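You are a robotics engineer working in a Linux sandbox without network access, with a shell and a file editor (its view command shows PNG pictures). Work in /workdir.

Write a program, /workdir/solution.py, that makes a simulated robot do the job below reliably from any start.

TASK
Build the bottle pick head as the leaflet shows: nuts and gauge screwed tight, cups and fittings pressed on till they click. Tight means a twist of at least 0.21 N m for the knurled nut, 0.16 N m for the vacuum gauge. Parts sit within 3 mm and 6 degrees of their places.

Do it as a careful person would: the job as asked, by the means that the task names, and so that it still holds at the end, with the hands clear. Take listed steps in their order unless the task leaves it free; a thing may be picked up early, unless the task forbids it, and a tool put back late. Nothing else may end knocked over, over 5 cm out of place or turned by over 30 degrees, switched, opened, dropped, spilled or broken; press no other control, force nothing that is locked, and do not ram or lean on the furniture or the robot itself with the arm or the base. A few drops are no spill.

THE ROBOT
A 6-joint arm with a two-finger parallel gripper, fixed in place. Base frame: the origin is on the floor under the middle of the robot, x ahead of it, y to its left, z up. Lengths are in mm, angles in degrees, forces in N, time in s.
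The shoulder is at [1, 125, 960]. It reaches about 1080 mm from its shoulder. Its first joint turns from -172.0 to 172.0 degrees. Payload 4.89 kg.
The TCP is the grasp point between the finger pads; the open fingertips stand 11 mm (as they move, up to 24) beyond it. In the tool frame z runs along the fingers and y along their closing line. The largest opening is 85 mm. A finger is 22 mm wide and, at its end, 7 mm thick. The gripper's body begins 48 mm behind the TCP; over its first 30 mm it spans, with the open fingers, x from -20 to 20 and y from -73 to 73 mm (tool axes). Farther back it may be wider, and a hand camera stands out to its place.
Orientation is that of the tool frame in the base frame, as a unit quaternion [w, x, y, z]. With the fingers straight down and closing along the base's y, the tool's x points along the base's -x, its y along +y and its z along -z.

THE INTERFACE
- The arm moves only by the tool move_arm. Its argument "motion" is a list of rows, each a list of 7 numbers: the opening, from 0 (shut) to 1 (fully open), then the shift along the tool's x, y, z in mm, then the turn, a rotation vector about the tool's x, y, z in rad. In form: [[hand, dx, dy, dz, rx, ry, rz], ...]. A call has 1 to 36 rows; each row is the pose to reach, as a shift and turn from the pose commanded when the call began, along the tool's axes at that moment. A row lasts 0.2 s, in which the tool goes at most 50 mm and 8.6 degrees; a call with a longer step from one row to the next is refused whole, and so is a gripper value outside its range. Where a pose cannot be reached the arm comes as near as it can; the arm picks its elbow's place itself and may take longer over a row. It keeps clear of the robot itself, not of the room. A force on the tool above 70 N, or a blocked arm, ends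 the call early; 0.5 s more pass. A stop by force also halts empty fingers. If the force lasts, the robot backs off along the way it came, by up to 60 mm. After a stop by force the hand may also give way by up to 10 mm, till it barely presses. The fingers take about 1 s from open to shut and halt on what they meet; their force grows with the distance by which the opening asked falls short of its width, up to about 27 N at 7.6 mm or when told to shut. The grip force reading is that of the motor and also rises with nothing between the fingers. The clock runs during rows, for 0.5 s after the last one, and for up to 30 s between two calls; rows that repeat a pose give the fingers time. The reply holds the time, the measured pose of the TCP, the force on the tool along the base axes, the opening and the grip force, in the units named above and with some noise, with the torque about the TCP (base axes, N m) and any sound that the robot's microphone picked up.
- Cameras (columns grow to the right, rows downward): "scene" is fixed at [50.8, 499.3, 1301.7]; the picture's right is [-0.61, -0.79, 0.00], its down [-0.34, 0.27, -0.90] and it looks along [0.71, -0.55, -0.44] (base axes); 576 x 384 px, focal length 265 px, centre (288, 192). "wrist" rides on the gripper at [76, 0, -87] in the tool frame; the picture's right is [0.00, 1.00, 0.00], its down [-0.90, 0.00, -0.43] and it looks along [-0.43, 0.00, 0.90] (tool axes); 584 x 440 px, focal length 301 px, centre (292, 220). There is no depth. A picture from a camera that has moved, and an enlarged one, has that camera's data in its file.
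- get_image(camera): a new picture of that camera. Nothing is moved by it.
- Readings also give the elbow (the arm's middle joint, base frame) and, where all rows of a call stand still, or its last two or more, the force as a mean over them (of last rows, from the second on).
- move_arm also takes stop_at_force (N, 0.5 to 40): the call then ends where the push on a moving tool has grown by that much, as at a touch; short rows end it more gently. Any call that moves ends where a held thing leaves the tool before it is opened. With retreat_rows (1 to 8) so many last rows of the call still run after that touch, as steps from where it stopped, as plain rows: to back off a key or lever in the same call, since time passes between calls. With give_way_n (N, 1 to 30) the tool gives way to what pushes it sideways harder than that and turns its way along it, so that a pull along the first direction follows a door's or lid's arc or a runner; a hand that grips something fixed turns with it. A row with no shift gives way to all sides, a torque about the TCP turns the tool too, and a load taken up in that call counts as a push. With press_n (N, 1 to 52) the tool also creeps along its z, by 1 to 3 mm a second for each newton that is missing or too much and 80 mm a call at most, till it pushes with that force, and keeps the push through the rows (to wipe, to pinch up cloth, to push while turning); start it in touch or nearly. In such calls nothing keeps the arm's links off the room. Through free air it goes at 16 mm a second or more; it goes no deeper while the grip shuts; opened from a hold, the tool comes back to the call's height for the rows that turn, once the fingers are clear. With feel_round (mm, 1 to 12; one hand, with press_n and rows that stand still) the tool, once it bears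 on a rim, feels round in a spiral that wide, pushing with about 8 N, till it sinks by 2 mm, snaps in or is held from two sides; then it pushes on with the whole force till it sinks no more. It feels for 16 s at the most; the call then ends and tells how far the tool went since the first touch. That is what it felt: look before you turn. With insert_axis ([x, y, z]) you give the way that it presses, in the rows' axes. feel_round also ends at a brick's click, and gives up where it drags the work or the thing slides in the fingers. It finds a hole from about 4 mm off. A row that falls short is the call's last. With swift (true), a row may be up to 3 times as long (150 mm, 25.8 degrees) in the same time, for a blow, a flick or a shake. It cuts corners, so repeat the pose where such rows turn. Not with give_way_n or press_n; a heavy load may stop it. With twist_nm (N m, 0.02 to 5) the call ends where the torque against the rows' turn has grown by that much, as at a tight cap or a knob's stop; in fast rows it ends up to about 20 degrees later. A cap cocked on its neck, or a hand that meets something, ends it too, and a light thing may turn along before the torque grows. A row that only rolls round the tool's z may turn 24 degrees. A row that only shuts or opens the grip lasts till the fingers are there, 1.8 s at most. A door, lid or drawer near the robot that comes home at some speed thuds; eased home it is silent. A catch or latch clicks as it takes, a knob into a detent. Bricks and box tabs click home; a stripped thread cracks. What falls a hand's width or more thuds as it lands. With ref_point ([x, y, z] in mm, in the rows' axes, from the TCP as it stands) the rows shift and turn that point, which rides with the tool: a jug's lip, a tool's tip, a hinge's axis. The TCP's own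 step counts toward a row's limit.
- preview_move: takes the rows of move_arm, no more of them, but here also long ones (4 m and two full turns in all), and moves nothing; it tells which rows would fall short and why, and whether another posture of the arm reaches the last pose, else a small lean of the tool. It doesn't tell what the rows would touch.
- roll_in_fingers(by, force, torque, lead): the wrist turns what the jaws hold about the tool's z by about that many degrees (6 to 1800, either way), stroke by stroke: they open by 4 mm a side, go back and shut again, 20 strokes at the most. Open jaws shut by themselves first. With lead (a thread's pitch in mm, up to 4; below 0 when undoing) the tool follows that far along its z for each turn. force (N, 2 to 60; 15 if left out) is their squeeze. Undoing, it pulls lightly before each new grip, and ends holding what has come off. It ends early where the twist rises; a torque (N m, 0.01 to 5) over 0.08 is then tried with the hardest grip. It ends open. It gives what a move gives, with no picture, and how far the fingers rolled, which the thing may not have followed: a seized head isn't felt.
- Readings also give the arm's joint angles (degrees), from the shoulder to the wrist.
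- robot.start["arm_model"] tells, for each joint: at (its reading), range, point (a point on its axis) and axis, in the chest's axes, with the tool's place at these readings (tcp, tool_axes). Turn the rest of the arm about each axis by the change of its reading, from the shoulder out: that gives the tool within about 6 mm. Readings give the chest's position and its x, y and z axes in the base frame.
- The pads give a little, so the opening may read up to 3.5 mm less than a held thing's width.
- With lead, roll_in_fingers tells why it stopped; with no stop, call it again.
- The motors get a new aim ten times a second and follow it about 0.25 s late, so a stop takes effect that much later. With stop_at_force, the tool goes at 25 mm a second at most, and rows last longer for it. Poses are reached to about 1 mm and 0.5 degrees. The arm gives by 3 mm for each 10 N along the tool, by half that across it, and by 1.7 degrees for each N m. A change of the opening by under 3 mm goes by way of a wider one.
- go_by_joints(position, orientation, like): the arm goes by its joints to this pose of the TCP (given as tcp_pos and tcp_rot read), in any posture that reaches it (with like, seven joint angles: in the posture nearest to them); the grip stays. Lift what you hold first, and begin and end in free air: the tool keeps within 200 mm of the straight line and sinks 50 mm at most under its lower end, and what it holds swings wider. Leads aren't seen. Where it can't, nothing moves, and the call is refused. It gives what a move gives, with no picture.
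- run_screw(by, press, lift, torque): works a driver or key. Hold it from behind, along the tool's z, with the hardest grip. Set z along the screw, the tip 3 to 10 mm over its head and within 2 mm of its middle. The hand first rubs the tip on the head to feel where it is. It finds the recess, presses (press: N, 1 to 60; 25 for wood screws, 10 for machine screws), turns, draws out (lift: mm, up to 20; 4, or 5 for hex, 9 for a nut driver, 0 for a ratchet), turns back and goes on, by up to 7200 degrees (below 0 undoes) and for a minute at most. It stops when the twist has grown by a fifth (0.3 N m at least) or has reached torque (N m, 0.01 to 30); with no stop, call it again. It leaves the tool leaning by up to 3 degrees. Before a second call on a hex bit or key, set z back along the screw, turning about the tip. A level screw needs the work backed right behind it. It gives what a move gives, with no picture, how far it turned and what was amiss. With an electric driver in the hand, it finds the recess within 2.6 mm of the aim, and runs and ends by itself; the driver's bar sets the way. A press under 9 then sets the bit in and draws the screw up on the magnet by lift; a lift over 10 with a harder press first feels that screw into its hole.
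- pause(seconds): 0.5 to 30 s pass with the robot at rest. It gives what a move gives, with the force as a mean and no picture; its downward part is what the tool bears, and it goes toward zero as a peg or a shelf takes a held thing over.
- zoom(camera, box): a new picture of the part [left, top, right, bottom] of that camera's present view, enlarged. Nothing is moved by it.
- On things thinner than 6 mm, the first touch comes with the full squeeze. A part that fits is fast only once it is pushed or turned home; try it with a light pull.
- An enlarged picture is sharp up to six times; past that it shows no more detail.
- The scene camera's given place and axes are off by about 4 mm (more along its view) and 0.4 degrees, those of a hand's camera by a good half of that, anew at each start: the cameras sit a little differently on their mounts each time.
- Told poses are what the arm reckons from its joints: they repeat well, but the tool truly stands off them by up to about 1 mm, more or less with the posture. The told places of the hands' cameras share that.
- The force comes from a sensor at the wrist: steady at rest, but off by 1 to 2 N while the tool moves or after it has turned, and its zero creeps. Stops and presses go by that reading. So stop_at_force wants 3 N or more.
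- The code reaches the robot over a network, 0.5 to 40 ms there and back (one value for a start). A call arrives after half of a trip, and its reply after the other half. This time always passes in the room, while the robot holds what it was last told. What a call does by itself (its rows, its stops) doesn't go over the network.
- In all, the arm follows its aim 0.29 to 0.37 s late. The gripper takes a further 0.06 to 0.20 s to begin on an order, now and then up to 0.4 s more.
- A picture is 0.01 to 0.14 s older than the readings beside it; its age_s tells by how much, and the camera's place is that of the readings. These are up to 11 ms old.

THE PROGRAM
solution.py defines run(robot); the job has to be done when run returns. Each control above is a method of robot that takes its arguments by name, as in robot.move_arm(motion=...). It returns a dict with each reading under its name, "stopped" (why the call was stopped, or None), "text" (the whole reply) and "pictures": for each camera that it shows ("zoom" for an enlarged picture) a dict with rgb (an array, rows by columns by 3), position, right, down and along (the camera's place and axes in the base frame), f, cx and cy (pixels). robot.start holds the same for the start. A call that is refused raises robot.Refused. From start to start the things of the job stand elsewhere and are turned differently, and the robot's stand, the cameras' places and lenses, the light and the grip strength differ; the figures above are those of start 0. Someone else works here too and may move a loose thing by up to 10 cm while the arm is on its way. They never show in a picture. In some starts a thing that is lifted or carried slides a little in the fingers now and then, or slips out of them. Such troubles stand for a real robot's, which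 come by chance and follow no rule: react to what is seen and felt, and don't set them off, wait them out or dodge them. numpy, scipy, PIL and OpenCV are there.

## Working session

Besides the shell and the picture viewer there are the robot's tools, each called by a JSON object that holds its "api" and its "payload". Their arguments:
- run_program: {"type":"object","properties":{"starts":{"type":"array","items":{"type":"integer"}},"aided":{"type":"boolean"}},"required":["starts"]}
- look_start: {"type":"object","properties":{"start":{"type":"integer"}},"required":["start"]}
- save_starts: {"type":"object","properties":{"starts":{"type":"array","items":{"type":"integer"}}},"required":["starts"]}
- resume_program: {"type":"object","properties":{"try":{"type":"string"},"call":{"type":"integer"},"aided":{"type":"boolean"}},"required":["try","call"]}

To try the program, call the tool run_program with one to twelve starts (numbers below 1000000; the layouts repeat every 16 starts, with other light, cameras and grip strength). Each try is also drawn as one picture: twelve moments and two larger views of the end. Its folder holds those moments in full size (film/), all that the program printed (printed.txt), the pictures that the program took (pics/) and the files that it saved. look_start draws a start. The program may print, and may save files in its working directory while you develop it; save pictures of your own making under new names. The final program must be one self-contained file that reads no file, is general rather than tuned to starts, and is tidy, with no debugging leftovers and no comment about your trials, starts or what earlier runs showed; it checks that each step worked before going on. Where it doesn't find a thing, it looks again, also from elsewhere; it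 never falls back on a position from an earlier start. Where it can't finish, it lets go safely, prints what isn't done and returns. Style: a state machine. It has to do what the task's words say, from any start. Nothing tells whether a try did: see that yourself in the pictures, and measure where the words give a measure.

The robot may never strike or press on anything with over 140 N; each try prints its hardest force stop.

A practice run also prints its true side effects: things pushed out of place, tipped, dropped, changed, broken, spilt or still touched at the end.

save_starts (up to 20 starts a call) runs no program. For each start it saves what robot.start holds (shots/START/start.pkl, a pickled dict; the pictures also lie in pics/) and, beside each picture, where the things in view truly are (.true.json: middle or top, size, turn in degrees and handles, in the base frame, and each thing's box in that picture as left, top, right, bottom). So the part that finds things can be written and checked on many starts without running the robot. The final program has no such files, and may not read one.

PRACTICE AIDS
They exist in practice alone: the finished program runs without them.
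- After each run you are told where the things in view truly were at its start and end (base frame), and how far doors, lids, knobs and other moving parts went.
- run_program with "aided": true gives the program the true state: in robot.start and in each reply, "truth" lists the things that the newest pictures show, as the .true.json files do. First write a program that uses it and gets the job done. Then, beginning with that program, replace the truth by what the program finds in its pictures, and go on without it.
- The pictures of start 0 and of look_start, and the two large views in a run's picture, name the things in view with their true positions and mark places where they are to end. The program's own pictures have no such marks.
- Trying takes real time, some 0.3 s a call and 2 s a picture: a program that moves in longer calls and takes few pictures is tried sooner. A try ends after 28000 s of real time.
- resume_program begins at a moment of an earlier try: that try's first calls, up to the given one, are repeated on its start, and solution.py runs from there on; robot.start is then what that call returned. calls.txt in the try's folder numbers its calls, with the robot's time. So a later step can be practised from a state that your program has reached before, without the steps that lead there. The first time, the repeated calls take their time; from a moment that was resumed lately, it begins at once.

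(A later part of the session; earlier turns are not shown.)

```bash
cd /workdir && cat src/f_skills.py
```

```text
# -------------------------------------------------------------- the skills

CARRY_HEIGHT = 22


class Eye:
    """Takes enlarged pictures with the wrist camera."""

    def __init__(self, robot, arm):
        self.robot, self.arm = robot, arm
        self.mount, self.grey = np.zeros(6), None
        self.lens = View(robot.get_image(camera="wrist")["pictures"]["wrist"], self.mount, None, arm.width)

    def zoom(self, middle, half, *scene):
        box_ = [int(round(v)) for v in (*(middle - half), *(middle + half))]
        picture = self.robot.zoom(camera="wrist", box=box_)["pictures"]["zoom"]
        return View(picture, self.mount, self.grey, self.arm.width, *scene)

    def overview(self):
        """Two pictures that cover the part of the view that is clear of the fingers."""
        size = self.lens.size
        return [self.zoom(size * [across, 0.29], size * 0.29) for across in (0.29, 0.71)]

    def learn_grey(self, views):
        """Takes the table's colour from some views of it."""
        self.grey = np.median([view.rgb[::8, ::8] for view in views], (0, 1, 2))
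        for view in views:
            view.grey = self.grey

    def close_up(self, point, span, screens=()):
        local, size = CAMERA.into(self.arm.pose.into(point)), self.lens.size
        half = size / 2 / np.clip(size[1] * local[2] / (self.lens.f * span), 1.2, 6)
        return self.zoom(np.clip(self.lens.pixels(local), half, size - half), half, screens, local[2])


def fineness(views, point):
    """How closely edges can be expected to match in some views."""
    return max(0.25, 0.7 / min(view.scale(point) for view in views))


def refit(thing, views, freedom, shifts=np.zeros((1, 3)), frame=np.eye(3), rank=lambda find: find.score):
    """A thing's pose drawn onto its edges in some views, starting from where it should be or beside that."""
    fit = Fit(thing.kind, views, thing.pose.p + shifts, [thing.pose.R] * len(shifts))
    tolerance = fineness(views, thing.pose.p)
    fit.refine(np.geomspace(min(3 * max(freedom[:3]), 2), tolerance, 8), freedom, frame)
    return max(fit.things(tolerance), key=rank)


class Hand:
    """Looks at parts, takes them, sets them down and tightens them."""

    def __init__(self, robot, arm, eye, bench):
        self.robot, self.arm, self.eye, self.bench = robot, arm, eye, bench
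        self.planner = Planner(arm, bench)
        self.hold = None

    def check_grip(self):
        if self.hold and self.arm.width < min(self.hold.width - 8, 7):
            kind, self.hold = self.hold.kind, None
            raise Trouble(f"the {kind.name} slipped out of the fingers")

    def move(self, *goals, **options):
        """Moves through free air, and makes sure of having arrived."""
        arm, goal = self.arm, goals[-1]
        stopped = arm.move(*goals, **options)["stopped"]
        if not stopped and arm.pose.near(goal, 12) and not arm.pose.near(goal, 3):
            stopped = arm.move(goal, step=4, stop_at_force=10)["stopped"]
        if stopped and self.hold:
            arm.grip(0)
        self.check_grip()
        if not arm.pose.near(goal, 3.5):
            raise Trouble(f"the arm did not get where it should ({stopped or 'out of reach'})")

    def travel(self, goal, floor=45):
        """Goes to a pose over everything on the bench; a part is carried low and round things where that can be."""
        arm, planner, hold, table = self.arm, self.planner, self.hold, self.bench.frame.p[2] + TABLE
        skin = gripper_skin(round(max(arm.opening, arm.width)), 8)
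        skin, step = (np.vstack([skin, hold.skin]), 20) if hold else (skin, 40)
        via = planner.detour(goal, hold) if hold and hold.kind is not BAR else ()
        route = via and planner.route(goal, skin, step, 12, table + CARRY_HEIGHT, via)
        if not route or not all(map(arm.reaches, route)):
            route = planner.route(goal, skin, step, 12, table + (CARRY_HEIGHT if hold else floor))
        self.move(*route, step=1.24 * step)

    def look_from(self, pose, floor=45):
        """Goes to a pose for a picture, which tells as much if the arm falls a little short."""
        try:
            self.travel(pose, floor)
        except Trouble:
            if self.arm.reply["stopped"] and "force" in self.arm.reply["stopped"]:
                raise

    def examine(self, thing, seated=False):
        """A thing's pose from close pictures of it, or None if it isn't there."""
        kind, centre, views, found = thing.kind, thing.pose.p, [], None
        screens = self.bench.solids([thing])
        for pose in self.planner.vantages(thing, 3):
            self.look_from(pose)
            views.append(self.eye.close_up(centre, min(2 * kind.size + 45, 260), screens))
            if len(views) < 2:
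                continue
            finds = [refit(thing, views, (5, 5, 5, 12, 12, 12), np.arange(-3, 13, 3)[:, None] * Z)]
            if not seated and kind is not BAR:
                finds += find_parts(kind, views, self.bench.spots(kind, centre, 14), fineness(views, centre), 80)
            found = max(finds, key=lambda find, solids=Solids(screens): merit(find, solids))
            if found.score > SURELY_SEEN:
                break
        if found and found.score > SEEN:
            return found
        self.bench.refuted.append(thing)
        return None

    def pick(self, thing, stance):
        arm, kind, goal = self.arm, thing.kind, stance.pose
        self.planner.failed.append(goal)
        arm.opening = stance.opening
        self.travel(stance.before)
        view = self.eye.close_up(thing.pose.p, 2 * kind.size + 35, self.bench.solids([thing]))
        if view.locate(view.eye.into(thing.skin))[2].mean() > 0.6:
            seen = refit(thing, [view], (0.4, 0.4, 0.2, 0.3, 0.3, 0.3))
            if seen.score < FAINTLY_SEEN:
                raise Trouble(f"the {kind.name} seems to have moved")
            goal = goal.shifted(seen.pose.p - thing.pose.p)
        self.move(goal.at(0, 0, 8 - stance.hold.reach), goal, step=4, stop_at_force=6)
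        pose = arm.pose.inverse @ goal @ stance.hold.pose
        arm.grip(0)
        if not -4.5 < arm.width - stance.hold.width < 2.5:
            arm.grip(stance.opening)
            raise Trouble(f"the fingers did not close on the {kind.name} as they should")
        self.hold = Hold(kind, Pose(pose.p * [1, 0, 1], stance.hold.pose.R))
        self.bench.loose.remove(thing)
        free = goal.shifted(self.planner.way_out(stance, thing))
        self.move(free.shifted(2 * Z), free.shifted(20 * Z), step=4, settle=0, stop_at_force=15)
        self.planner.failed.pop()

    def shove(self, thing, shove):
        arm = self.arm
        self.planner.failed.append(shove.pose)
        arm.grip(0)
        self.travel(shove.before)
        self.bench.loose.remove(thing)
        self.move(shove.pose, step=4, stop_at_force=6)
        arm.move(shove.pose.shifted(shove.shift), step=4, stop_at_force=10)
        self.move(arm.aim.shifted(-4 * unit(shove.shift)), arm.aim.shifted(-4 * unit(shove.shift)).at(0, 0, -40), step=5)

    def see_hold(self):
        """Measures how the held part sits in the fingers, and tells whether it has slid."""
        def support(find):
            gap = Solids(view.fingers).gap(find.skin).min()
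            return find.score * ramp(gap, 1.5, 0.3) * ramp(gap + width / 25, -1.3, -0.7)

        def belief(find):
            change = norm(find.pose.p - part.pose.p) / 80 + angle(find.pose.axis, part.pose.axis) / 130
            return support(find) * (1 - change * firm)

        kind, old, width = self.hold.kind, self.hold.pose, self.arm.width
        view = self.eye.close_up(self.arm.pose.out(old.p), 2 * kind.size + 35, self.bench.solids())
        view.held_width, firm = width, width > self.hold.width - 3.5
        tool, part = view.tool, Thing(kind, view.tool @ old)
        still = refit(part, [view], (0.4, 0.3, 0.15, 0.7, 2, 0.7), frame=tool.R)
        shifts = lattice(np.arange(-16, 17, 4), [0], np.arange(-8, 29, 4)).reshape(-1, 3) @ tool.R.T
        skews, freedom = ([0], (3, 0.3, 3, 0.7, 8, 0.7)) if firm else ([-6, 0, 6], (3, 2, 3, 4, 8, 4))
        turned = (old.turned(turn(X, skew) @ turn(Y, by), 15 * Z) for by in range(-36, 37, 9) for skew in skews)
        moved = max((refit(Thing(kind, tool @ q), [view], freedom, shifts, tool.R, belief) for q in turned), key=belief)
        across = norm(view.project(moved.skin) - view.project(still.skin)).max() / view.scale(part.pose.p)
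        slid = support(moved) > max((1.45 if across > 1.6 else 2) * support(still) + 0.03, FAINTLY_SEEN)
        if slid or still.score > FAINTLY_SEEN:
            self.hold = Hold(kind, tool.inverse @ (moved if slid else still).pose)
        return slid

    def hover(self, seat):
        """Brings the held part to just above a seat; gives the stance at which it will sit there."""
        for _ in range(3):
            stance = self.planner.setting(self.hold, seat)
            if not stance:
                raise Trouble(f"the {seat.kind.name} sits badly in the fingers")
            self.travel(stance.pose.shifted((seat.depth + CARRY_HEIGHT) * Z))
            if not self.see_hold():
                break
        stance.pose, stance.hold = stance.pose @ stance.hold.pose @ self.hold.pose.inverse, self.hold
        goal = stance.pose.shifted((seat.depth + 4) * Z)
        self.move(goal.shifted(10 * Z), goal, step=4, stop_at_force=5)
        if norm(level(self.arm.pose.p - goal.p)) > 0.4:
            self.move(goal.shifted(0.6 * level(goal.p - self.arm.pose.p) - Z))
        return stance

    def lower(self, seat, stance, spiral):
        """Lowers and presses the held part; tells whether it went home."""
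        def short():
            self.check_grip()
            return arm.pose.p[2] - stance.pose.p[2]

        arm = self.arm
        press = dict(press_n=seat.push, feel_round=spiral, insert_axis=(-Z @ arm.aim.R).tolist())
        if seat.clicks:
            if any(arm.follow([arm.aim] * 5, **press).get("heard") and short() < 3 for _ in range(2)):
                return True
            return short() < 2 and bool(arm.move(arm.aim.shifted(4 * Z), step=0.4, stop_at_force=3)["stopped"])
        arm.move(arm.aim.shifted(-(short() + 6) * Z), step=1.7 if seat.depth > 5 else 1, settle=1, stop_at_force=3.5)
        if not seat.push:
            return short() < 3.5
        if short() > 1.8:
            arm.follow([arm.aim] * 5, **press)
        return -3.5 < short() < 2.2 and norm(level(arm.pose.p - stance.pose.p)) < 4.5

    def put(self, seat):
        """Sets the held part on a seat and keeps hold of it; gives the stance at which it sits."""
        for spiral in (2, 3, 4):
            stance = self.hover(seat)
            if self.lower(seat, stance, spiral):
                return stance
            self.planner.failed.append(stance.pose)
            self.move(stance.pose.shifted((seat.depth + 10) * Z), step=4, stop_at_force=15)
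        raise Trouble(f"the {seat.kind.name} does not go home")

    def unload(self):
        """Sets the held part down on a free place, or leaves it where it is if it sticks."""
        arm = self.arm
        stuck = arm.move(arm.aim.shifted(25 * Z), step=3, stop_at_force=12)["stopped"]
        self.check_grip()
        if not stuck:
            self.see_hold()
            self.travel(self.planner.unloading(self.hold).shifted(35 * Z))
        arm.move(arm.aim.shifted(-60 * Z), step=2, stop_at_force=4)
        self.let_go(min(arm.width + 10, FULL_OPENING), self.hold.reach)

    def let_go(self, opening, reach):
        self.hold = None
        self.arm.grip(opening)
        self.move(self.arm.aim.at(0, 0, -reach), step=8, settle=1)

    def tighten(self, seat, part):
        """Screws down a part that sits on its thread; tells whether the twist rose as asked."""
        arm, (length, pitch, twist) = self.arm, seat.thread
        stroke = 50 if seat.kind is GAUGE else 720
        hold = min((hold for hold in holds_of(seat.kind) if hold.slant < 1), key=lambda hold: hold.cost)
        home = seat.pose.p + (hold.pose.p[2] - length) * Z
        yaws = heading(self.bench.frame.R[:, 0]) + vec(0, 180)
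        yaw = min(yaws, key=lambda yaw: abs(arm.solve(Pose(home, tool_axes(yaw)))[0][5]))
        axes, left = tool_axes(yaw + min(stroke, 120) / 2), part.pose.p[2] - seat.pose.p[2] + length
        arm.opening = hold.width + 10
        self.travel(Pose(home + (left + hold.reach) * Z, axes))
        self.move(Pose(home + left * Z, axes), step=4, stop_at_force=6)
        while True:
            reply = arm.take(self.robot.roll_in_fingers(by=stroke, force=15, torque=twist, lead=pitch))
            left -= pitch * stroke / 360
            if reply["stopped"] or left < -3:
                break
            self.move(*arm.sweep(Pose(home + max(left, 0) * Z, axes), 5), settle=1)
        self.let_go(hold.width + 10, hold.reach + 5)
        return "torque asked" in (reply["stopped"] or "")
```

```bash
cd /workdir && cat src/e_plan.py
```

```text
# ------------------------------------------------------------- the planner

MOST_LEAN, MOST_SLANT = 62.0, 50.0
OPENING_MARGINS = ((13, 0.0), (7, 2.0))


@dataclass(eq=False)
class Hold:
    """How a part sits in the fingers: its pose in the tool frame, and how poor a grip that is."""
    kind: object
    pose: Pose
    cost: float = 0.0

    @property
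    def slant(self):
        return angle(self.pose.axis, -Z)

    @cached_property
    def skin(self):
        return self.pose.out(self.kind.skin)

    @cached_property
    def width(self):
        return round(np.ptp(self.skin[:, 1]) if abs(self.pose.axis[1]) > 0.7 else self.kind.width)

    @cached_property
    def reach(self):
        """How far the tool backs off to be clear of the part."""
        return fingertip(self.width) - self.skin[:, 2].min() + 10


@dataclass
class Stance:
    """A pose of the tool at which it takes or leaves a part, and the opening that it has room for there."""
    pose: Pose
    hold: Hold
    cost: float
    opening: int = 0

    @property
    def before(self):
        return self.pose.at(0, 0, -self.hold.reach)

    @property
    def way(self):
        """Poses on the open fingers' way to it."""
        before = self.before
        return self.pose, self.pose.at(0, 0, -self.hold.reach / 2), before, before.shifted(25 * Z), before.shifted(60 * Z)


@dataclass
class Shove:
    """A pose of the shut fingers beside a part, and the shift with which they push it."""
    pose: Pose
    shift: np.ndarray
    cost: float

    @property
    def before(self):
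        return self.pose.at(0, 0, -40)


@lru_cache(None)
def holds_of(kind):
    """The sound ways to hold a kind of part."""
    tip = fingertip(kind.width)
    if kind is BAR:
        return [Hold(kind, Pose(vec(x, 0, tip - depth), turn(Y, slant) @ DOWN @ turn(Z, 90)),
                     0.25 * abs(x) + (12 - depth) / 2 + 0.2 * abs(slant))
                for x in (0, -12, 12, -24, 24) for depth in (12, 8, 5, 2) for slant in (0, -15, 15)]
    zone = np.arange(*kind.zone, 0.5) - kind.height / 2
    hand, holds = Solids(gripper(round(kind.width))), []
    for slant, x, depth in itertools.product(range(-165, 181, 15), range(-12, 13, 3), (1, 2.5, 4, 5.5, 7, 10, 13, 16)):
        pose = Pose(vec(x, 0, tip - depth), turn(Y, slant) @ DOWN).at(0, 0, -zone.mean())
        line = pose.p + zone[:, None] * pose.axis
        held = 0.5 * np.sum((abs(line[:, 0]) < 10) & (line[:, 2] < tip))
        margin = np.minimum(11 - abs(line[:, 0]), tip - line[:, 2]).max()
        gaps = hand.distances(pose.out(kind.skin)).min(1) if held >= 6 and margin >= 3 else None
        if gaps is not None and gaps.min() > -1.2 and np.sort(gaps)[2] > 3:
            cost = 0.4 * max(min(np.ptp(zone), 16) - held, 0) + 0.5 * max(9 - margin, 0) + 0.1 * abs(x)
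            holds.append(Hold(kind, pose, cost + 0.05 * depth + (gaps.min() < -0.3)))
    if kind is not STEM:
        tip, radius = fingertip(kind.height), kind.width / 2
        holds.append(Hold(kind, Pose(vec(0, 0, tip - min(radius - 3, 9)), turn(Y, 90) @ turn(X, 90)), 8))
    return holds


def upright_axes(axis, across):
    """Axes with the third along an axis and the second as near to a direction as can be."""
    first = unit(np.cross(across, axis))
    return np.stack([first, np.cross(axis, first), axis], 1)


def cheapest(choices, extra):
    """The choice whose cost is least once a further cost, which takes long to work out, is added."""
    best, slack = None, 0.0
    for choice in sorted(choices, key=lambda choice: choice.cost):
        slack += 0.006 * bool(best)
        if best and choice.cost > best.cost - slack:
            break
        choice.cost += extra(choice)
        if choice.cost < (best.cost if best else np.inf):
            best = choice
    return best


def vantage(target, yaw, slope, distance, off=20):
    """A pose from which the camera sees a target at a slope to the vertical, off the fingers' line."""
    axes = tool_axes(yaw, direction(yaw, 180 - slope + off))
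    return Pose(target - distance * direction(yaw, 180 - slope) - axes @ CAMERA.p, axes)


def riders(thing, others):
    """The parts that stand on the bar or lean against it, if the thing is the bar."""
    return [other for other in others if thing.kind is BAR and Solids(thing.solids).gap(other.skin - 2 * Z).min() < 1]


class Planner:
    """Chooses poses and ways for the tool that the arm reaches without touching anything."""

    def __init__(self, arm, bench):
        self.arm, self.bench = arm, bench
        self.failed, self.everything = [], None

    def stances(self, holds, poses):
        """The tool's poses that go with some holds and some poses of the part."""
        for hold in holds:
            inverse = hold.pose.inverse
            for pose in poses:
                lean = np.degrees(np.arccos(min(1, max(-1, -pose.R[2] @ inverse.axis))))
                if lean < MOST_LEAN:
                    yield Stance(pose @ inverse, hold, hold.cost + lean / 25 + (lean / 48) ** 6)

    def room(self, stance, solids):
        """What it costs to come to a stance and work the fingers there; sets the stance's opening."""
        pose, width, way = stance.pose, stance.hold.width, stance.way
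        shut, best = solids.gripper_gap([pose], width), np.inf
        for margin, price in OPENING_MARGINS:
            if shut >= LEAST_GAP and price < best and self.arm.reaches(pose):
                gap = min(shut, solids.gripper_gap(way, width + margin))
                cost = price + 0.5 * max(ROOMY_GAP - gap, 0) ** 2
                if gap >= LEAST_GAP and cost < best:
                    best, stance.opening = cost, width + margin
        return best if best == np.inf else best + self.strain(pose, stance.before, way[-1], pose.shifted(60 * Z))

    def strain(self, *poses):
        """What it costs the arm to work at a pose and to pass through some more; a pose that has failed costs extra."""
        if (not all(map(self.arm.reaches, poses))
                or self.everything.gap([self.arm.links(pose) for pose in poses[:2]]).min() < LINK_RADIUS):
            return np.inf
        tried, joints = sum(poses[0].near(pose, 23) for pose in self.failed), self.arm.solve(poses[0])[0]
        return 6 * tried + 8 * (abs(joints[0]) > 105) + (joints[5] / 160) ** 2

    def around(self, point, without=()):
        """The solids that the gripper could meet at a point."""
        self.everything = Solids(self.bench.solids(without))
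        return self.everything.near(point + vec(0, 60, 200)[:, None] * Z, 230)

    def setting(self, hold, seat, solids=None):
        """The best stance from which to leave a held part on a seat; a lying part must have room to be raised."""
        def extra(stance):
            cost, part = self.room(stance, solids), stance.pose @ hold.pose
            if cost < np.inf and lying:
                kind, yaw = hold.kind, heading(part.axis)
                tips = Pose(part.out((np.mean(kind.zone) - kind.height / 2) * Z) + 11 * Z,
                            tool_axes(yaw, -direction(yaw, 61 if kind.reversible else 50)))
                cost += min(self.room(Stance(tips.at(0, 0, -fingertip(hold.width)), hold, 0), solids), 30)
            return cost

        yaws, lying = (0, 180) if hold.kind is BAR else range(0, 360, 15), abs(seat.pose.axis[2]) < 0.99
        poses = [Pose(seat.pose.p, turn(Z, yaw) @ seat.pose.R @ turn(Z, roll))
                 for yaw in yaws for roll in (0, 180)[:1 + lying]]
        solids = solids or self.around(seat.pose.p)
        return cheapest(self.stances([hold], poses), extra)

    def grasp(self, thing, seats, without=()):
        """The best stance from which to take a thing to one of some seats, and that seat."""
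        @lru_cache(None)
        def onward(hold):
            for rank, (seat, there) in enumerate(zip(seats, surroundings)):
                setting = self.setting(hold, seat, there)
                if setting:
                    return setting.cost - hold.cost + rank, seat
            return np.inf, None

        def extra(stance):
            cost = self.room(stance, solids)
            return cost + onward(stance.hold)[0] if cost < np.inf else cost

        solids, *surroundings = (self.around(place.pose.p, [thing, *without]) for place in (thing, *seats))
        axis = thing.pose.axis
        axes = upright_axes(axis, np.cross(Z, axis) if abs(axis[2]) < 0.99 else self.bench.frame.R[:, 1])
        axes, step = (thing.pose.R, 180) if thing.kind is BAR else (axes, 15)
        poses = [Pose(thing.pose.p, axes @ turn(Z, roll)) for roll in range(0, 360, step)]
        if thing.kind is not BAR and thing.kind.reversible:
            poses += [Pose(pose.p, pose.R @ DOWN) for pose in poses]
        holds = [hold for hold in holds_of(thing.kind) if hold.slant < MOST_SLANT or not all(s.depth for s in seats)]
        best = cheapest(self.stances(holds, poses), extra)
        return best and (best, onward(best.hold)[1])

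    def berths(self, thing, tilt):
        """Seats on free places of the table, near a thing, where it can rest at a tilt."""
        bench, kind = self.bench, thing.kind
        solids = Solids(bench.solids([thing])[1:])
        spots = bench.grid(10)
        free, radius = solids.gap(spots + 15 * Z) - kind.size, norm(level(spots - self.arm.base))
        cost = (norm(spots - thing.pose.p) + 25 * np.maximum(50 - free, 0) + 600 * bench.brink(spots)
                + 4 * np.maximum(abs(radius - 620) - 130, 0))
        axes, seats = bench.frame.R @ turn(Y, tilt), []
        for _ in range(3):
            spot = spots[cost.argmin()]
            cost[norm(spots - spot) < 80] = np.inf
            seats.append(Seat(kind, Pose(spot - (kind.skin @ axes[2]).min() * Z, axes)))
        return seats

    def errand(self, thing, seat, without=()):
        """A stance and a goal for a thing: the seat if that is easy, else a free place where it rests more upright."""
        plans = [(0, self.grasp(thing, [seat], without) if seat else None)]
        for tilt in sorted({0, *thing.kind.rests}):
            detour = 6 + tilt / 9 + (60 if seat and tilt > thing.tilt - 20 else 0)
            if all(not plan or price + plan[0].cost > detour + 3 for price, plan in plans):
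                plans.append((detour, self.grasp(thing, self.berths(thing, tilt), without)))
        return min(plans, key=lambda pair: pair[0] + pair[1][0].cost if pair[1] else np.inf)[1]

    def unloading(self, hold):
        """A pose of the tool at which a part is down on a free place, if possible as it would rest there."""
        thing = Thing(hold.kind, self.arm.aim @ hold.pose)
        berths = [berth for tilt in sorted({0, *hold.kind.rests}) for berth in self.berths(thing, tilt)]
        stance = next(filter(None, (self.setting(hold, berth) for berth in berths)), None)
        return stance.pose if stance else self.arm.aim.shifted(berths[0].pose.p - thing.pose.p)

    def slides(self, thing):
        """Level shifts that bring a thing to more room, each with its cost."""
        bottom, solids = thing.skin[:, 2].min(), Solids(self.bench.solids([thing]))
        walls = Solids(s for s in solids.solids[1:] if s.fine_skin[:, 2].max() > bottom + 10)
        foot = level(thing.pose.p) + bottom * Z
        for way in circle(16) @ self.bench.frame.R.T:
            shifts = np.arange(12, 170, 12)[:, None] * way
            shifts = shifts[np.minimum.accumulate(solids.gap(thing.skin + shifts[:, None] + 2 * Z).min(1)) > -3.5]
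            room = walls.gap(foot + shifts + 20 * Z)
            costs = (0.25 * np.maximum(55 - room, 0) + norm(shifts) / 30 + solids.gap(foot + shifts) / 4
                     + 6 * self.bench.brink(foot + shifts))
            if len(shifts) > 1:
                yield shifts[1 + costs[1:].argmin()], costs[1:].min()

    def shove(self, thing):
        """The best way to push a thing that the fingers cannot take to where there is more room, or None."""
        def extra(shove):
            way = unit(shove.shift)
            beside = (shove.pose.shifted(-back * way) for back in itertools.count(12, 4))
            shove.pose = next(q for q in beside if own.gripper_gap([q, q.at(0, 0, -20)], 0) > 2.5)
            end, before = shove.pose.shifted(shove.shift), shove.before
            legs = ([shove.pose], [before, before.at(0, 0, 20), before.shifted(40 * Z), end.at(0, 0, -40)],
                    shove.pose.steps_to(end, 15))
            if any(solids.gripper_gap(leg, 0) < LEAST_GAP for leg in legs):
                return np.inf
            return self.strain(shove.pose, end, before, end.at(0, 0, -40))

        solids, own, shoves = self.around(thing.pose.p, [thing]), Solids(thing.solids), []
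        spots = {BAR: [v * Y for v in (0, -60, 60, -125, 125)], STEM: [z * Z for z in (0, -25, 25)]}
        for (shift, cost), yaw, lean in itertools.product(self.slides(thing), (0, 90, 180, 270), (0, 22, 40)):
            for side in (0, 90, 180, 270)[:4 if lean else 1]:
                axes = tool_axes(heading(shift) + yaw, -direction(heading(shift) + side, lean))
                lowest = (gripper_skin(0, 8) @ axes[2]).min() - thing.skin[:, 2].min()
                for spot, height in itertools.product(spots.get(thing.kind, [0 * Z]), (3, 10)[:1 + (thing.kind is not BAR)]):
                    place = level(thing.pose.out(spot) - fingertip(0) * axes[:, 2]) + (height - lowest) * Z
                    shoves.append(Shove(Pose(place, axes), shift, cost + lean / 20 + height / 4 + norm(spot) / 25))
        return cheapest(shoves, extra)

    def way_out(self, stance, thing):
        """The least level shift after which a part that was taken can be lifted past any overhang."""
        def clear(shift):
            trail = [shift / 2 + 2 * Z] + [shift + height * Z for height in range(2, 60, 8)]
            return (solids.gap([thing.skin + step for step in trail]).min() > 0
                    and solids.gripper_gap([stance.pose.shifted(step) for step in trail], stance.hold.width) > 0)

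        solids = self.around(thing.pose.p, [thing])
        shifts = [np.zeros(3)] + [length * way for length in (8, 16, 28, 45) for way in circle(12)]
        return next(filter(clear, shifts), shifts[0])

    def touches(self, stance, thing):
        return Solids(thing.solids).gripper_gap(stance.way, stance.opening) < LEAST_GAP

    def within_reach(self, pose, target):
        """A pose swung about a target, toward or away from the robot, till the arm reaches it in free air."""
        terrain = self.bench.terrain(20)
        poses = (pose.turned(turn(np.cross(target - self.arm.base, Z), by), target) for by in (0, 8, -8, 16, -16, 24, -24, 32, 40))
        return next((q for q in poses if self.arm.reaches(q) and self.rise(q, gripper_skin(85, 8), terrain) < -20), self.arm.aim)

    def vantages(self, thing, count):
        """Poses near the present one that show a thing from different sides."""
        centre, terrain = thing.pose.p, self.bench.terrain(15)
        solids = Solids(s for s in self.around(centre, [thing]).solids if norm(level(s.pose.p - centre)) > 3)
        marks, choices = thing.skin[::len(thing.skin) // 11] + 2 * Z, []
        for yaw, slope in itertools.product(range(0, 360, 30), (15, 32, 48)):
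            for distance in (230, 290, 350):
                pose = vantage(centre, heading(self.bench.frame.R[:, 0]) + yaw, slope, distance)
                if self.arm.reaches(pose) and self.rise(pose, gripper_skin(85, 8), terrain) < -20:
                    sight = unit(pose.out(CAMERA.p) - centre)
                    hidden = (solids.gap(marks + np.arange(3, 130, 4)[:, None, None] * sight).min(0) < 0).mean()
                    choices.append((pose, sight, 12 * hidden + abs(slope - 32) / 16 + distance / 60))
                    break
        chosen, yaw = [], self.arm.yaw_of(self.arm.aim)
        for _ in range(min(count, len(choices))):
            costs = [cost + abs(self.arm.yaw_of(pose) - yaw) / 120
                     + sum(max(40 - angle(sight, other), 0) / 3 for _, other, _ in chosen)
                     for pose, sight, cost in choices]
            chosen.append(choices.pop(int(np.argmin(costs))))
            yaw = self.arm.yaw_of(chosen[-1][0])
        return [pose for pose, _, _ in chosen]

    def rise(self, pose, skin, terrain):
        """How far a pose must be raised for a skin on the tool, and the arm's links, to be above the terrain."""
        underside = self.arm.links(pose)[:, None] + LINK_RADIUS * (np.vstack([0.7 * circle(9), 0.25 * circle(3)]) - Z)
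        points = np.vstack([pose.out(skin), *underside])
        return (terrain(points) - points[:, 2]).max()

    def detour(self, goal, hold):
        """Places by way of which a part is carried over open table, where a fall does least harm."""
        arm, bench, ends = self.arm, self.bench, (self.arm.aim, goal)
        points = np.array([end.out(hold.pose.p) for end in ends] + [
            point for point in bench.grid(40)
            if all(arm.reaches(Pose(point + 90 * Z, tool_axes(heading(point), end.axis)), 16) for end in ends)])
        trails, table = np.linspace(points[:, None], points, 18)[1:-1], points[-1, 2]
        harm = (1 + 3 * bench.brink(trails) + ((bench.terrain(hold.kind.width / 2 + 18)(trails) - table) / 22) ** 2
                + 2 * ramp(bench.terrain(60)(trails) - table, 20, 50))
        lengths = norm(level(points[:, None] - points))
        costs = (harm.mean(0) * lengths + 40) * (lengths < 300)
        onward, places, here = dijkstra(costs, indices=1, return_predecessors=True)[1], [], 0
        while onward[here] > 1:
            here = onward[here]
            places.append(points[here])
        return places

    def route(self, goal, skin, step, margin, floor, via=()):
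        """Poses that lead to a goal by way of some places, with a margin over everything and above a floor."""
        start, bare = self.arm.aim, self.bench.terrain(margin)
        across = [start] + self.arm.sweep(goal, step, via)
        rises = [self.rise(q, skin, lambda points: np.maximum(bare(points) + margin, floor)) for q in across]
        heights = np.add(rises if via else np.maximum(rises, 0), [q.p[2] for q in across])
        heights = np.append(maximum_filter1d(heights, 3)[:-1], max(*heights[-2:], goal.p[2]))
        if not via:
            heights = np.minimum(np.maximum.accumulate(heights), np.maximum.accumulate(heights[::-1])[::-1])
        apart = abs(np.subtract.outer(*[np.arange(len(heights))] * 2))
        heights = (heights - (2 if via else 0.7) * step * apart).max(1)
        across = [Pose(vec(*q.p[:2], z), q.R) for q, z in zip(across, heights)]
        return across[:1] * 2 * bool(across[0].p[2] > start.p[2]) + across[1:] + [across[-1], goal]
```

```bash
cd /workdir && cat src/a_core.py src/d_bench.py
```

```text
"""Builds the bottle pick head as its leaflet shows.

Lengths are in mm and angles in degrees.  The job is a state machine (class
Job, at the end).  The sections before it hold the geometry, the arm, the
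shapes of the things, the vision, the planner and the hand's skills.
"""
import enum
import itertools
from dataclasses import dataclass, field
from functools import cached_property, lru_cache

import cv2
import numpy as np
from scipy.ndimage import gaussian_filter1d, maximum_filter1d
from scipy.optimize import least_squares
from scipy.sparse.csgraph import dijkstra
from scipy.spatial.transform import Rotation


class Trouble(Exception):
    """A step did not go as planned."""


# ---------------------------------------------------------------- geometry

X, Y, Z = np.eye(3)
DOWN = np.diag([-1.0, 1.0, -1.0])


def vec(*values):
    return np.array(values, float)


def norm(v):
    return np.sqrt(dot(v, v))


def dot(a, b):
    return np.einsum("...i,...i", a, b)


def unit(v):
    return v / np.maximum(norm(v), 1e-9)[..., None]


def level(v):
    return v * vec(1, 1, 0)


def angle(a, b):
    return np.degrees(np.arccos(np.clip(dot(unit(a), unit(b)), -1, 1)))


def heading(v):
    return np.degrees(np.arctan2(v[1], v[0]))


def direction(yaw, tilt=90.0):
    """Unit vectors that lean from the vertical by tilt toward the heading yaw."""
    yaw, tilt = np.radians(np.broadcast_arrays(yaw, tilt))
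    return np.stack([np.sin(tilt) * np.cos(yaw), np.sin(tilt) * np.sin(yaw), np.cos(tilt)], -1)


def circle(count):
    return level(direction(np.arange(count) * 360 / count))


def turn(axis, degrees):
    return cv2.Rodrigues(unit(axis) * np.radians(degrees))[0]


def swing(a, b):
    """The shortest rotation that takes direction a to direction b."""
    normal = np.cross(a, b)
    return turn(normal if norm(normal) > 1e-8 else np.cross(a, vec(0.6, 0.8, 0)), angle(a, b))


def lattice(*ranges):
    return np.stack(np.meshgrid(*ranges, indexing="ij"), -1).astype(float)


@dataclass
class Pose:
    p: np.ndarray
    R: np.ndarray = field(default_factory=lambda: np.eye(3))

    @property
    def axis(self):
        return self.R[:, 2]

    @property
    def inverse(self):
        return Pose(-self.p @ self.R, self.R.T)

    def __matmul__(self, other):
        return Pose(self.out(other.p), self.R @ other.R)

    def out(self, local):
        return self.p + np.asarray(local, float) @ self.R.T

    def into(self, point):
        return (np.asarray(point, float) - self.p) @ self.R

    def at(self, *local):
        return Pose(self.out(local), self.R)

    def shifted(self, shift):
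        return Pose(self.p + shift, self.R)

    def turned(self, rotation, about):
        return Pose(about + rotation @ (self.p - about), rotation @ self.R)

    def rotvec_to(self, other):
        return Rotation.from_matrix(self.R.T @ other.R).as_rotvec()

    def near(self, other, slack):
        """Whether another pose is within so many mm and degrees."""
        return max(norm(other.p - self.p), np.degrees(norm(self.rotvec_to(other)))) < slack

    def toward(self, other, share):
        return Pose(self.p + share * (other.p - self.p), self.R @ cv2.Rodrigues(share * self.rotvec_to(other))[0])

    def steps_to(self, other, step, turn_step=7.5):
        """Evenly spaced poses after this one, up to and with the other."""
        count = int(max(norm(other.p - self.p) / step, np.degrees(norm(self.rotvec_to(other))) / turn_step)) + 1
        return [self.toward(other, k / count) for k in range(1, count + 1)]


# --------------------------------------------------------------------- arm

UPPER_ARM, FOREARM, SIDE_OFFSET, WRIST_LINK, TOOL_LENGTH = 425.0, 392.0, 134.0, 100.0, 242.2
FULL_OPENING, LINK_RADIUS = 85.0, 70.0
CAMERA = Pose(vec(76.0, 0, -87.15), turn(Y, -25.486) @ turn(Z, 90))


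def fingertip(opening):
    """How far the fingertips stand beyond the TCP."""
    return np.sqrt(57.2 ** 2 - (opening / 2 - 5) ** 2) - 32.6


def tool_axes(yaw, along=-Z):
    """Fingers pointing along a direction, with the camera looking toward the heading yaw."""
    return swing(-Z, along) @ turn(Z, yaw) @ DOWN


class Arm:
    """Moves the tool to poses in the base frame and keeps the last readings.

    Rows count from the commanded pose, which is not told and differs a little
    from the measured one, as the joints stick; aim is the estimate of it.
    """

    def __init__(self, robot):
        self.robot = robot
        model = robot.start["arm_model"]
        self.base = np.add(robot.start["chest position"], model["point"][0])
        self.limits = np.delete(np.array(model["range"], float), 2, 0)
        self.reply = robot.start
        self.bias = np.zeros(3)
        self.aim, self.doubt = self.pose, 1.0
        self.opening = min(self.width, FULL_OPENING)

    @property
    def pose(self):
        w, x, y, z = self.reply["tcp_rot"]
        return Pose(self.bias + self.reply["tcp_pos"], Rotation.from_quat([x, y, z, w]).as_matrix())

    @property
    def width(self):
        return self.reply["grip_width"]

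    def rebase(self, offset):
        """Shifts the readings, so that they agree with the places told for the camera."""
        self.bias, self.aim = self.bias + offset, self.aim.shifted(offset)

    def solve(self, pose):
        """Joint angles for a pose (elbow up), and the chain of points from the elbow to the wrist."""
        x, y, z = pose.R.T
        wrist = pose.p - TOOL_LENGTH * z - self.base
        q1 = np.arctan2(wrist[1], wrist[0]) - np.arcsin(min(1, SIDE_OFFSET / norm(wrist[:2])))
        ahead, left = vec(np.cos(q1), np.sin(q1), 0), vec(-np.sin(q1), np.cos(q1), 0)
        link = unit((z @ ahead) * Z - z[2] * ahead)
        fore = wrist - WRIST_LINK * link
        r, h = fore @ ahead, fore[2]
        q3 = np.arccos(min(1, (r * r + h * h - UPPER_ARM ** 2 - FOREARM ** 2) / (2 * UPPER_ARM * FOREARM)))
        q2 = np.arctan2(r, h) - np.arctan2(FOREARM * np.sin(q3), UPPER_ARM + FOREARM * np.cos(q3))
        q4 = q2 + q3 + np.arctan2(link[2], link @ ahead)
        joints = np.degrees([q1, q2, q3, q4, np.arccos(z @ left), np.arctan2(link @ y, -link @ x)])
        elbow = UPPER_ARM * (np.sin(q2) * ahead + np.cos(q2) * Z)
        return joints, self.base + np.array([elbow, fore - 127 * left, fore, wrist])

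    def links(self, pose):
        """Points along the forearm's end and the wrist."""
        elbow, *chain = self.solve(pose)[1]
        chain = [0.3 * elbow + 0.7 * chain[0], *chain]
        return np.vstack([np.linspace(a, b, 3) for a, b in zip(chain, chain[1:])])

    def reaches(self, pose, spare=12.0):
        joints, chain = self.solve(pose)
        return bool(np.all(joints > self.limits[:, 0] + spare) and np.all(joints < self.limits[:, 1] - spare)
                    and abs(joints[4] - 90) < 80 - spare and norm(level(chain[2] - self.base)) > 200 + 3 * spare)

    def yaw_of(self, pose):
        """The yaw of tool_axes, counted so that the last joint does not pass its ends between two of them."""
        yaw = heading(swing(pose.axis, -Z) @ -pose.R[:, 0])
        joints = self.solve(pose)[0]
        return yaw + 360 * round((joints[0] - joints[5] - yaw) / 360)

    def sweep(self, goal, step, via=()):
        """Poses on straight lines by way of some places to a goal; the wrist turns the way that its joints allow."""
        start, yaws = self.aim, (self.yaw_of(self.aim), self.yaw_of(goal))
        corners = np.array([start.p, *(level(place) + goal.p[2] * Z for place in via), goal.p])
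        along = np.append(0, np.cumsum(norm(np.diff(corners, axis=0))))
        count = int(max(along[-1] / step, np.hypot(yaws[1] - yaws[0], angle(start.axis, goal.axis)) / 7)) + 1
        return [Pose(vec(*(np.interp(share * along[-1], along, values) for values in corners.T)),
                     tool_axes(np.interp(share, (0, 1), yaws), start.axis + share * (goal.axis - start.axis)))
                for share in np.arange(1, count + 1) / count]

    def take(self, reply, aim=None):
        """Keeps a reply and weighs the measured pose against the one aimed at."""
        self.reply = reply
        now = self.pose
        if aim is None or reply["stopped"] or norm(aim.p - now.p) > 3 or norm(aim.rotvec_to(now)) > 0.02:
            self.aim, self.doubt = now, 1.0
        else:
            grown = self.doubt + 0.1 + (norm(aim.p - self.aim.p) / 150) ** 2
            self.doubt = grown / (grown + 1)
            self.aim = Pose(aim.toward(now, self.doubt).p, aim.toward(now, 0.4).R)
        return reply

    def follow(self, poses, **options):
        """One row for each pose, in as many calls as that takes; ends early if a call is stopped."""
        while poses:
            chunk, poses = (poses, []) if len(poses) <= 36 else (poses[:34] + poses[33:34] * 2, poses[34:])
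            rows = [[self.opening / FULL_OPENING, *self.aim.into(q.p), *self.aim.rotvec_to(q)] for q in chunk]
            reply = self.robot.move_arm(motion=np.array(rows).tolist(), **options)
            self.take(reply, None if "press_n" in options else chunk[-1])
            if reply["stopped"] or not self.aim.near(chunk[-1], 5):
                break
        return self.reply

    def move(self, *goals, step=40.0, settle=2, **options):
        legs = zip((self.aim,) + goals, goals)
        return self.follow([q for a, b in legs for q in a.steps_to(b, step)] + [goals[-1]] * settle, **options)

    def grip(self, opening):
        self.opening = float(opening)
        return self.follow([self.aim] * 2)


# --------------------------------------------------------------- the bench

@dataclass(eq=False)
class Seat:
    """A place to which a part is lowered."""
    kind: object
    pose: Pose           # of the part when it is let go
    depth: float = 0.0   # how far it sinks after it could first touch
    push: float = 0.0    # the force that sets it
    clicks: bool = False
    thread: tuple = ()   # length, pitch and the twist to tighten it with
    filled: bool = False
    tight: bool = False
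    tries: int = 0

    @property
    def done(self):
        return self.filled and (self.tight or not self.thread)

    @property
    def part(self):
        return Thing(self.kind, self.pose.shifted(-Z * self.thread[0]) if self.tight else self.pose)

    def holds(self, part):
        """Whether a part that was seen is on this seat, or on its way down the thread here."""
        off, lowest = part.pose.p - self.pose.p, -2.5 - (self.thread[0] if self.thread else 0)
        return norm(level(off)) < 2.5 and lowest < off[2] < 2.2 and part.tilt < 7


def leaflet_steps(frame):
    """The seats on the manifold, in the leaflet's order."""
    def seats(kind, u, places, bottom, *how, **more):
        return [Seat(kind, frame.at(u, v, bottom + kind.height / 2), *how, **more) for v in places]

    return (seats(SLEEVE, ROW, STUD_PLACES, 0, 47.5, 5)
            + seats(SPRING, ROW, STEM_PLACES, -3.2, 4, 5)
            + seats(STEM, ROW, STEM_PLACES, -22.5, 44, 5)
            + seats(BAR, ROW, [0], 28, 42, 7)
            + seats(NUT, ROW, STUD_PLACES, 43, 4.5, 5, thread=(7, 1.25, 0.32))
            + seats(CUP, ROW, STEM_PLACES, 61, 9, 12, clicks=True)
            + seats(RED_FITTING, 0, [-PORT_SPACING / 2], -11, 11, 18, clicks=True)
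            + seats(BLUE_FITTING, 0, [PORT_SPACING / 2], -11, 11, 18, clicks=True)
            + seats(GAUGE, 0, [0], -4, 4, 6, thread=(4, 1.0, 0.25)))


class Bench:
    """What is known of the things on the bench."""

    def __init__(self, frame):
        self.frame, self.seats = frame, leaflet_steps(frame)
        self.table = box(frame, (-400, 600), (-900, 900), (TABLE - 200, TABLE))
        self.furniture = {"manifold": manifold_solids(frame)}
        self.loose, self.refuted, self.stem_holes = [], [], []

    @property
    def fitted(self):
        return [seat.part for seat in self.seats if seat.filled]

    def wanted(self, kind):
        return sum(seat.kind is kind and not seat.filled for seat in self.seats)

    def missing(self, kind):
        return self.wanted(kind) - sum(thing.kind is kind for thing in self.loose)

    @property
    def complete(self):
        """Whether a part is known for each empty seat."""
        return not any(self.missing(seat.kind) > 0 for seat in self.seats)

    def solids(self, without=()):
        """The table, then everything on it but for some things."""
        things = [thing for thing in self.fitted + self.loose
                  if not any(other.kind is thing.kind and norm(other.pose.p - thing.pose.p) < 9 for other in without)]
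        return sum([*self.furniture.values(), *(thing.solids for thing in things)], [self.table])

    def exposed_springs(self):
        """The filled seats of springs that no stem holds in place."""
        springs, stems = ([seat for seat in self.seats if seat.kind is kind] for kind in (SPRING, STEM))
        return [spring for spring, stem in zip(springs, stems) if spring.filled and not stem.filled]

    def grid(self, spacing):
        """Points all over the working part of the table."""
        return self.frame.out(lattice(range(-150, 211, spacing), range(-500, 501, spacing), [TABLE]).reshape(-1, 3))

    def brink(self, points):
        """How near points are to the table's front edge, from 0 to 1."""
        return ramp(self.frame.into(points)[..., 0], -40, -180)

    def spots(self, kind, centre, reach):
        """Points round a place on all the level surfaces on which a kind of part may rest."""
        solids, (u, v, _), spots = self.solids(), self.frame.into(centre), []
        grid = lattice(np.arange(max(u - reach, -230), min(u + reach, 420), 4), np.arange(v - reach, v + reach, 4), [0])
        grid = level(self.frame.out(grid.reshape(-1, 3)))
        for solid in (solid for solid in solids if solid.pose.axis[2] > 0.95 and solid.half[1] > kind.size / 4.4):
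            layer = grid + (solid.pose.p[2] + solid.half[2]) * Z
            spots.append(layer[Solids([solid]).gap(layer) < 2.5])
        spots = np.vstack(spots)
        return spots[Solids(solid for solid in solids if not solid.round).gap(spots + 7 * Z) > 4]

    def furnish(self, views):
        """Finds the leaflet and the two boards in some views."""
        frame = self.frame
        for view in views:
            view.screen([self.table, *self.furniture["manifold"][:2]])
        for foot in find_leaflet(views, frame):
            self.furniture["leaflet"] = leaflet_solids(foot)
        boards = [board for kind in (STEM_BOARD, CUP_BOARD) for board in find_board(kind, views, frame)]
        for board in distinct(board for board in boards if board.score > SEEN):
            self.furniture[board.kind.name] = board.solids
            if board.kind is STEM_BOARD:
                self.stem_holes = [board.pose.at(u, v, 4) for u, v, _ in STEM_BOARD.holes]

    def credit(self, find):
        """How far a find is believed, given the close looks that found no such thing there."""
        return 0.7 ** sum(other.kind is find.kind and norm(other.pose.p - find.pose.p) < 12 for other in self.refuted)

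    def finds(self, views, centre, reach):
        """What may be the missing parts in some views of a place, the best first.  The bar is taken on at once."""
        if self.missing(BAR) > 0:
            for view in views:
                view.screen(self.solids())
            self.loose += [bar for bar in find_bar(views, self.frame) if bar.score * self.credit(bar) > SEEN + 0.1]
        for bar in (thing for thing in self.loose if thing.kind is BAR):
            self.furniture.setdefault("rest", rest_solids(bar.pose))
        for view in views:
            view.screen(self.solids())
        known, solids = self.fitted + self.loose, Solids(self.solids())
        stems = [find_stem(hole, views) for hole in self.stem_holes if self.missing(STEM)]
        finds = distinct((stem for stem in stems if stem.score > SEEN), known)
        for kind in PARTS:
            if self.missing(kind) > sum(find.kind is kind for find in finds):
                found = find_parts(kind, views, self.spots(kind, centre, reach), 0.6)
                found = [Thing(kind, find.pose, merit(find, solids) * self.credit(find)) for find in found]
                finds += distinct((find for find in found if find.score > BARELY_SEEN), known)[:self.missing(kind) + 3]
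        return distinct(finds)

    def terrain(self, margin):
        """A function that gives, for points, the height of the highest thing within a margin round them."""
        def cells(points):
            return tuple(np.clip(self.frame.into(points)[..., :2] / 3 + [200, 300], 0, [399, 599]).astype(int).T)

        skin = np.vstack([solid.fine_skin for solid in self.solids()[1:]])
        heights = np.full((400, 600), self.frame.p[2] + TABLE, np.float32)
        np.maximum.at(heights, cells(skin), skin[:, 2].astype(np.float32))
        heights = cv2.dilate(heights, disc(margin / 3 + 1))
        return lambda points: heights[cells(points)].T
```

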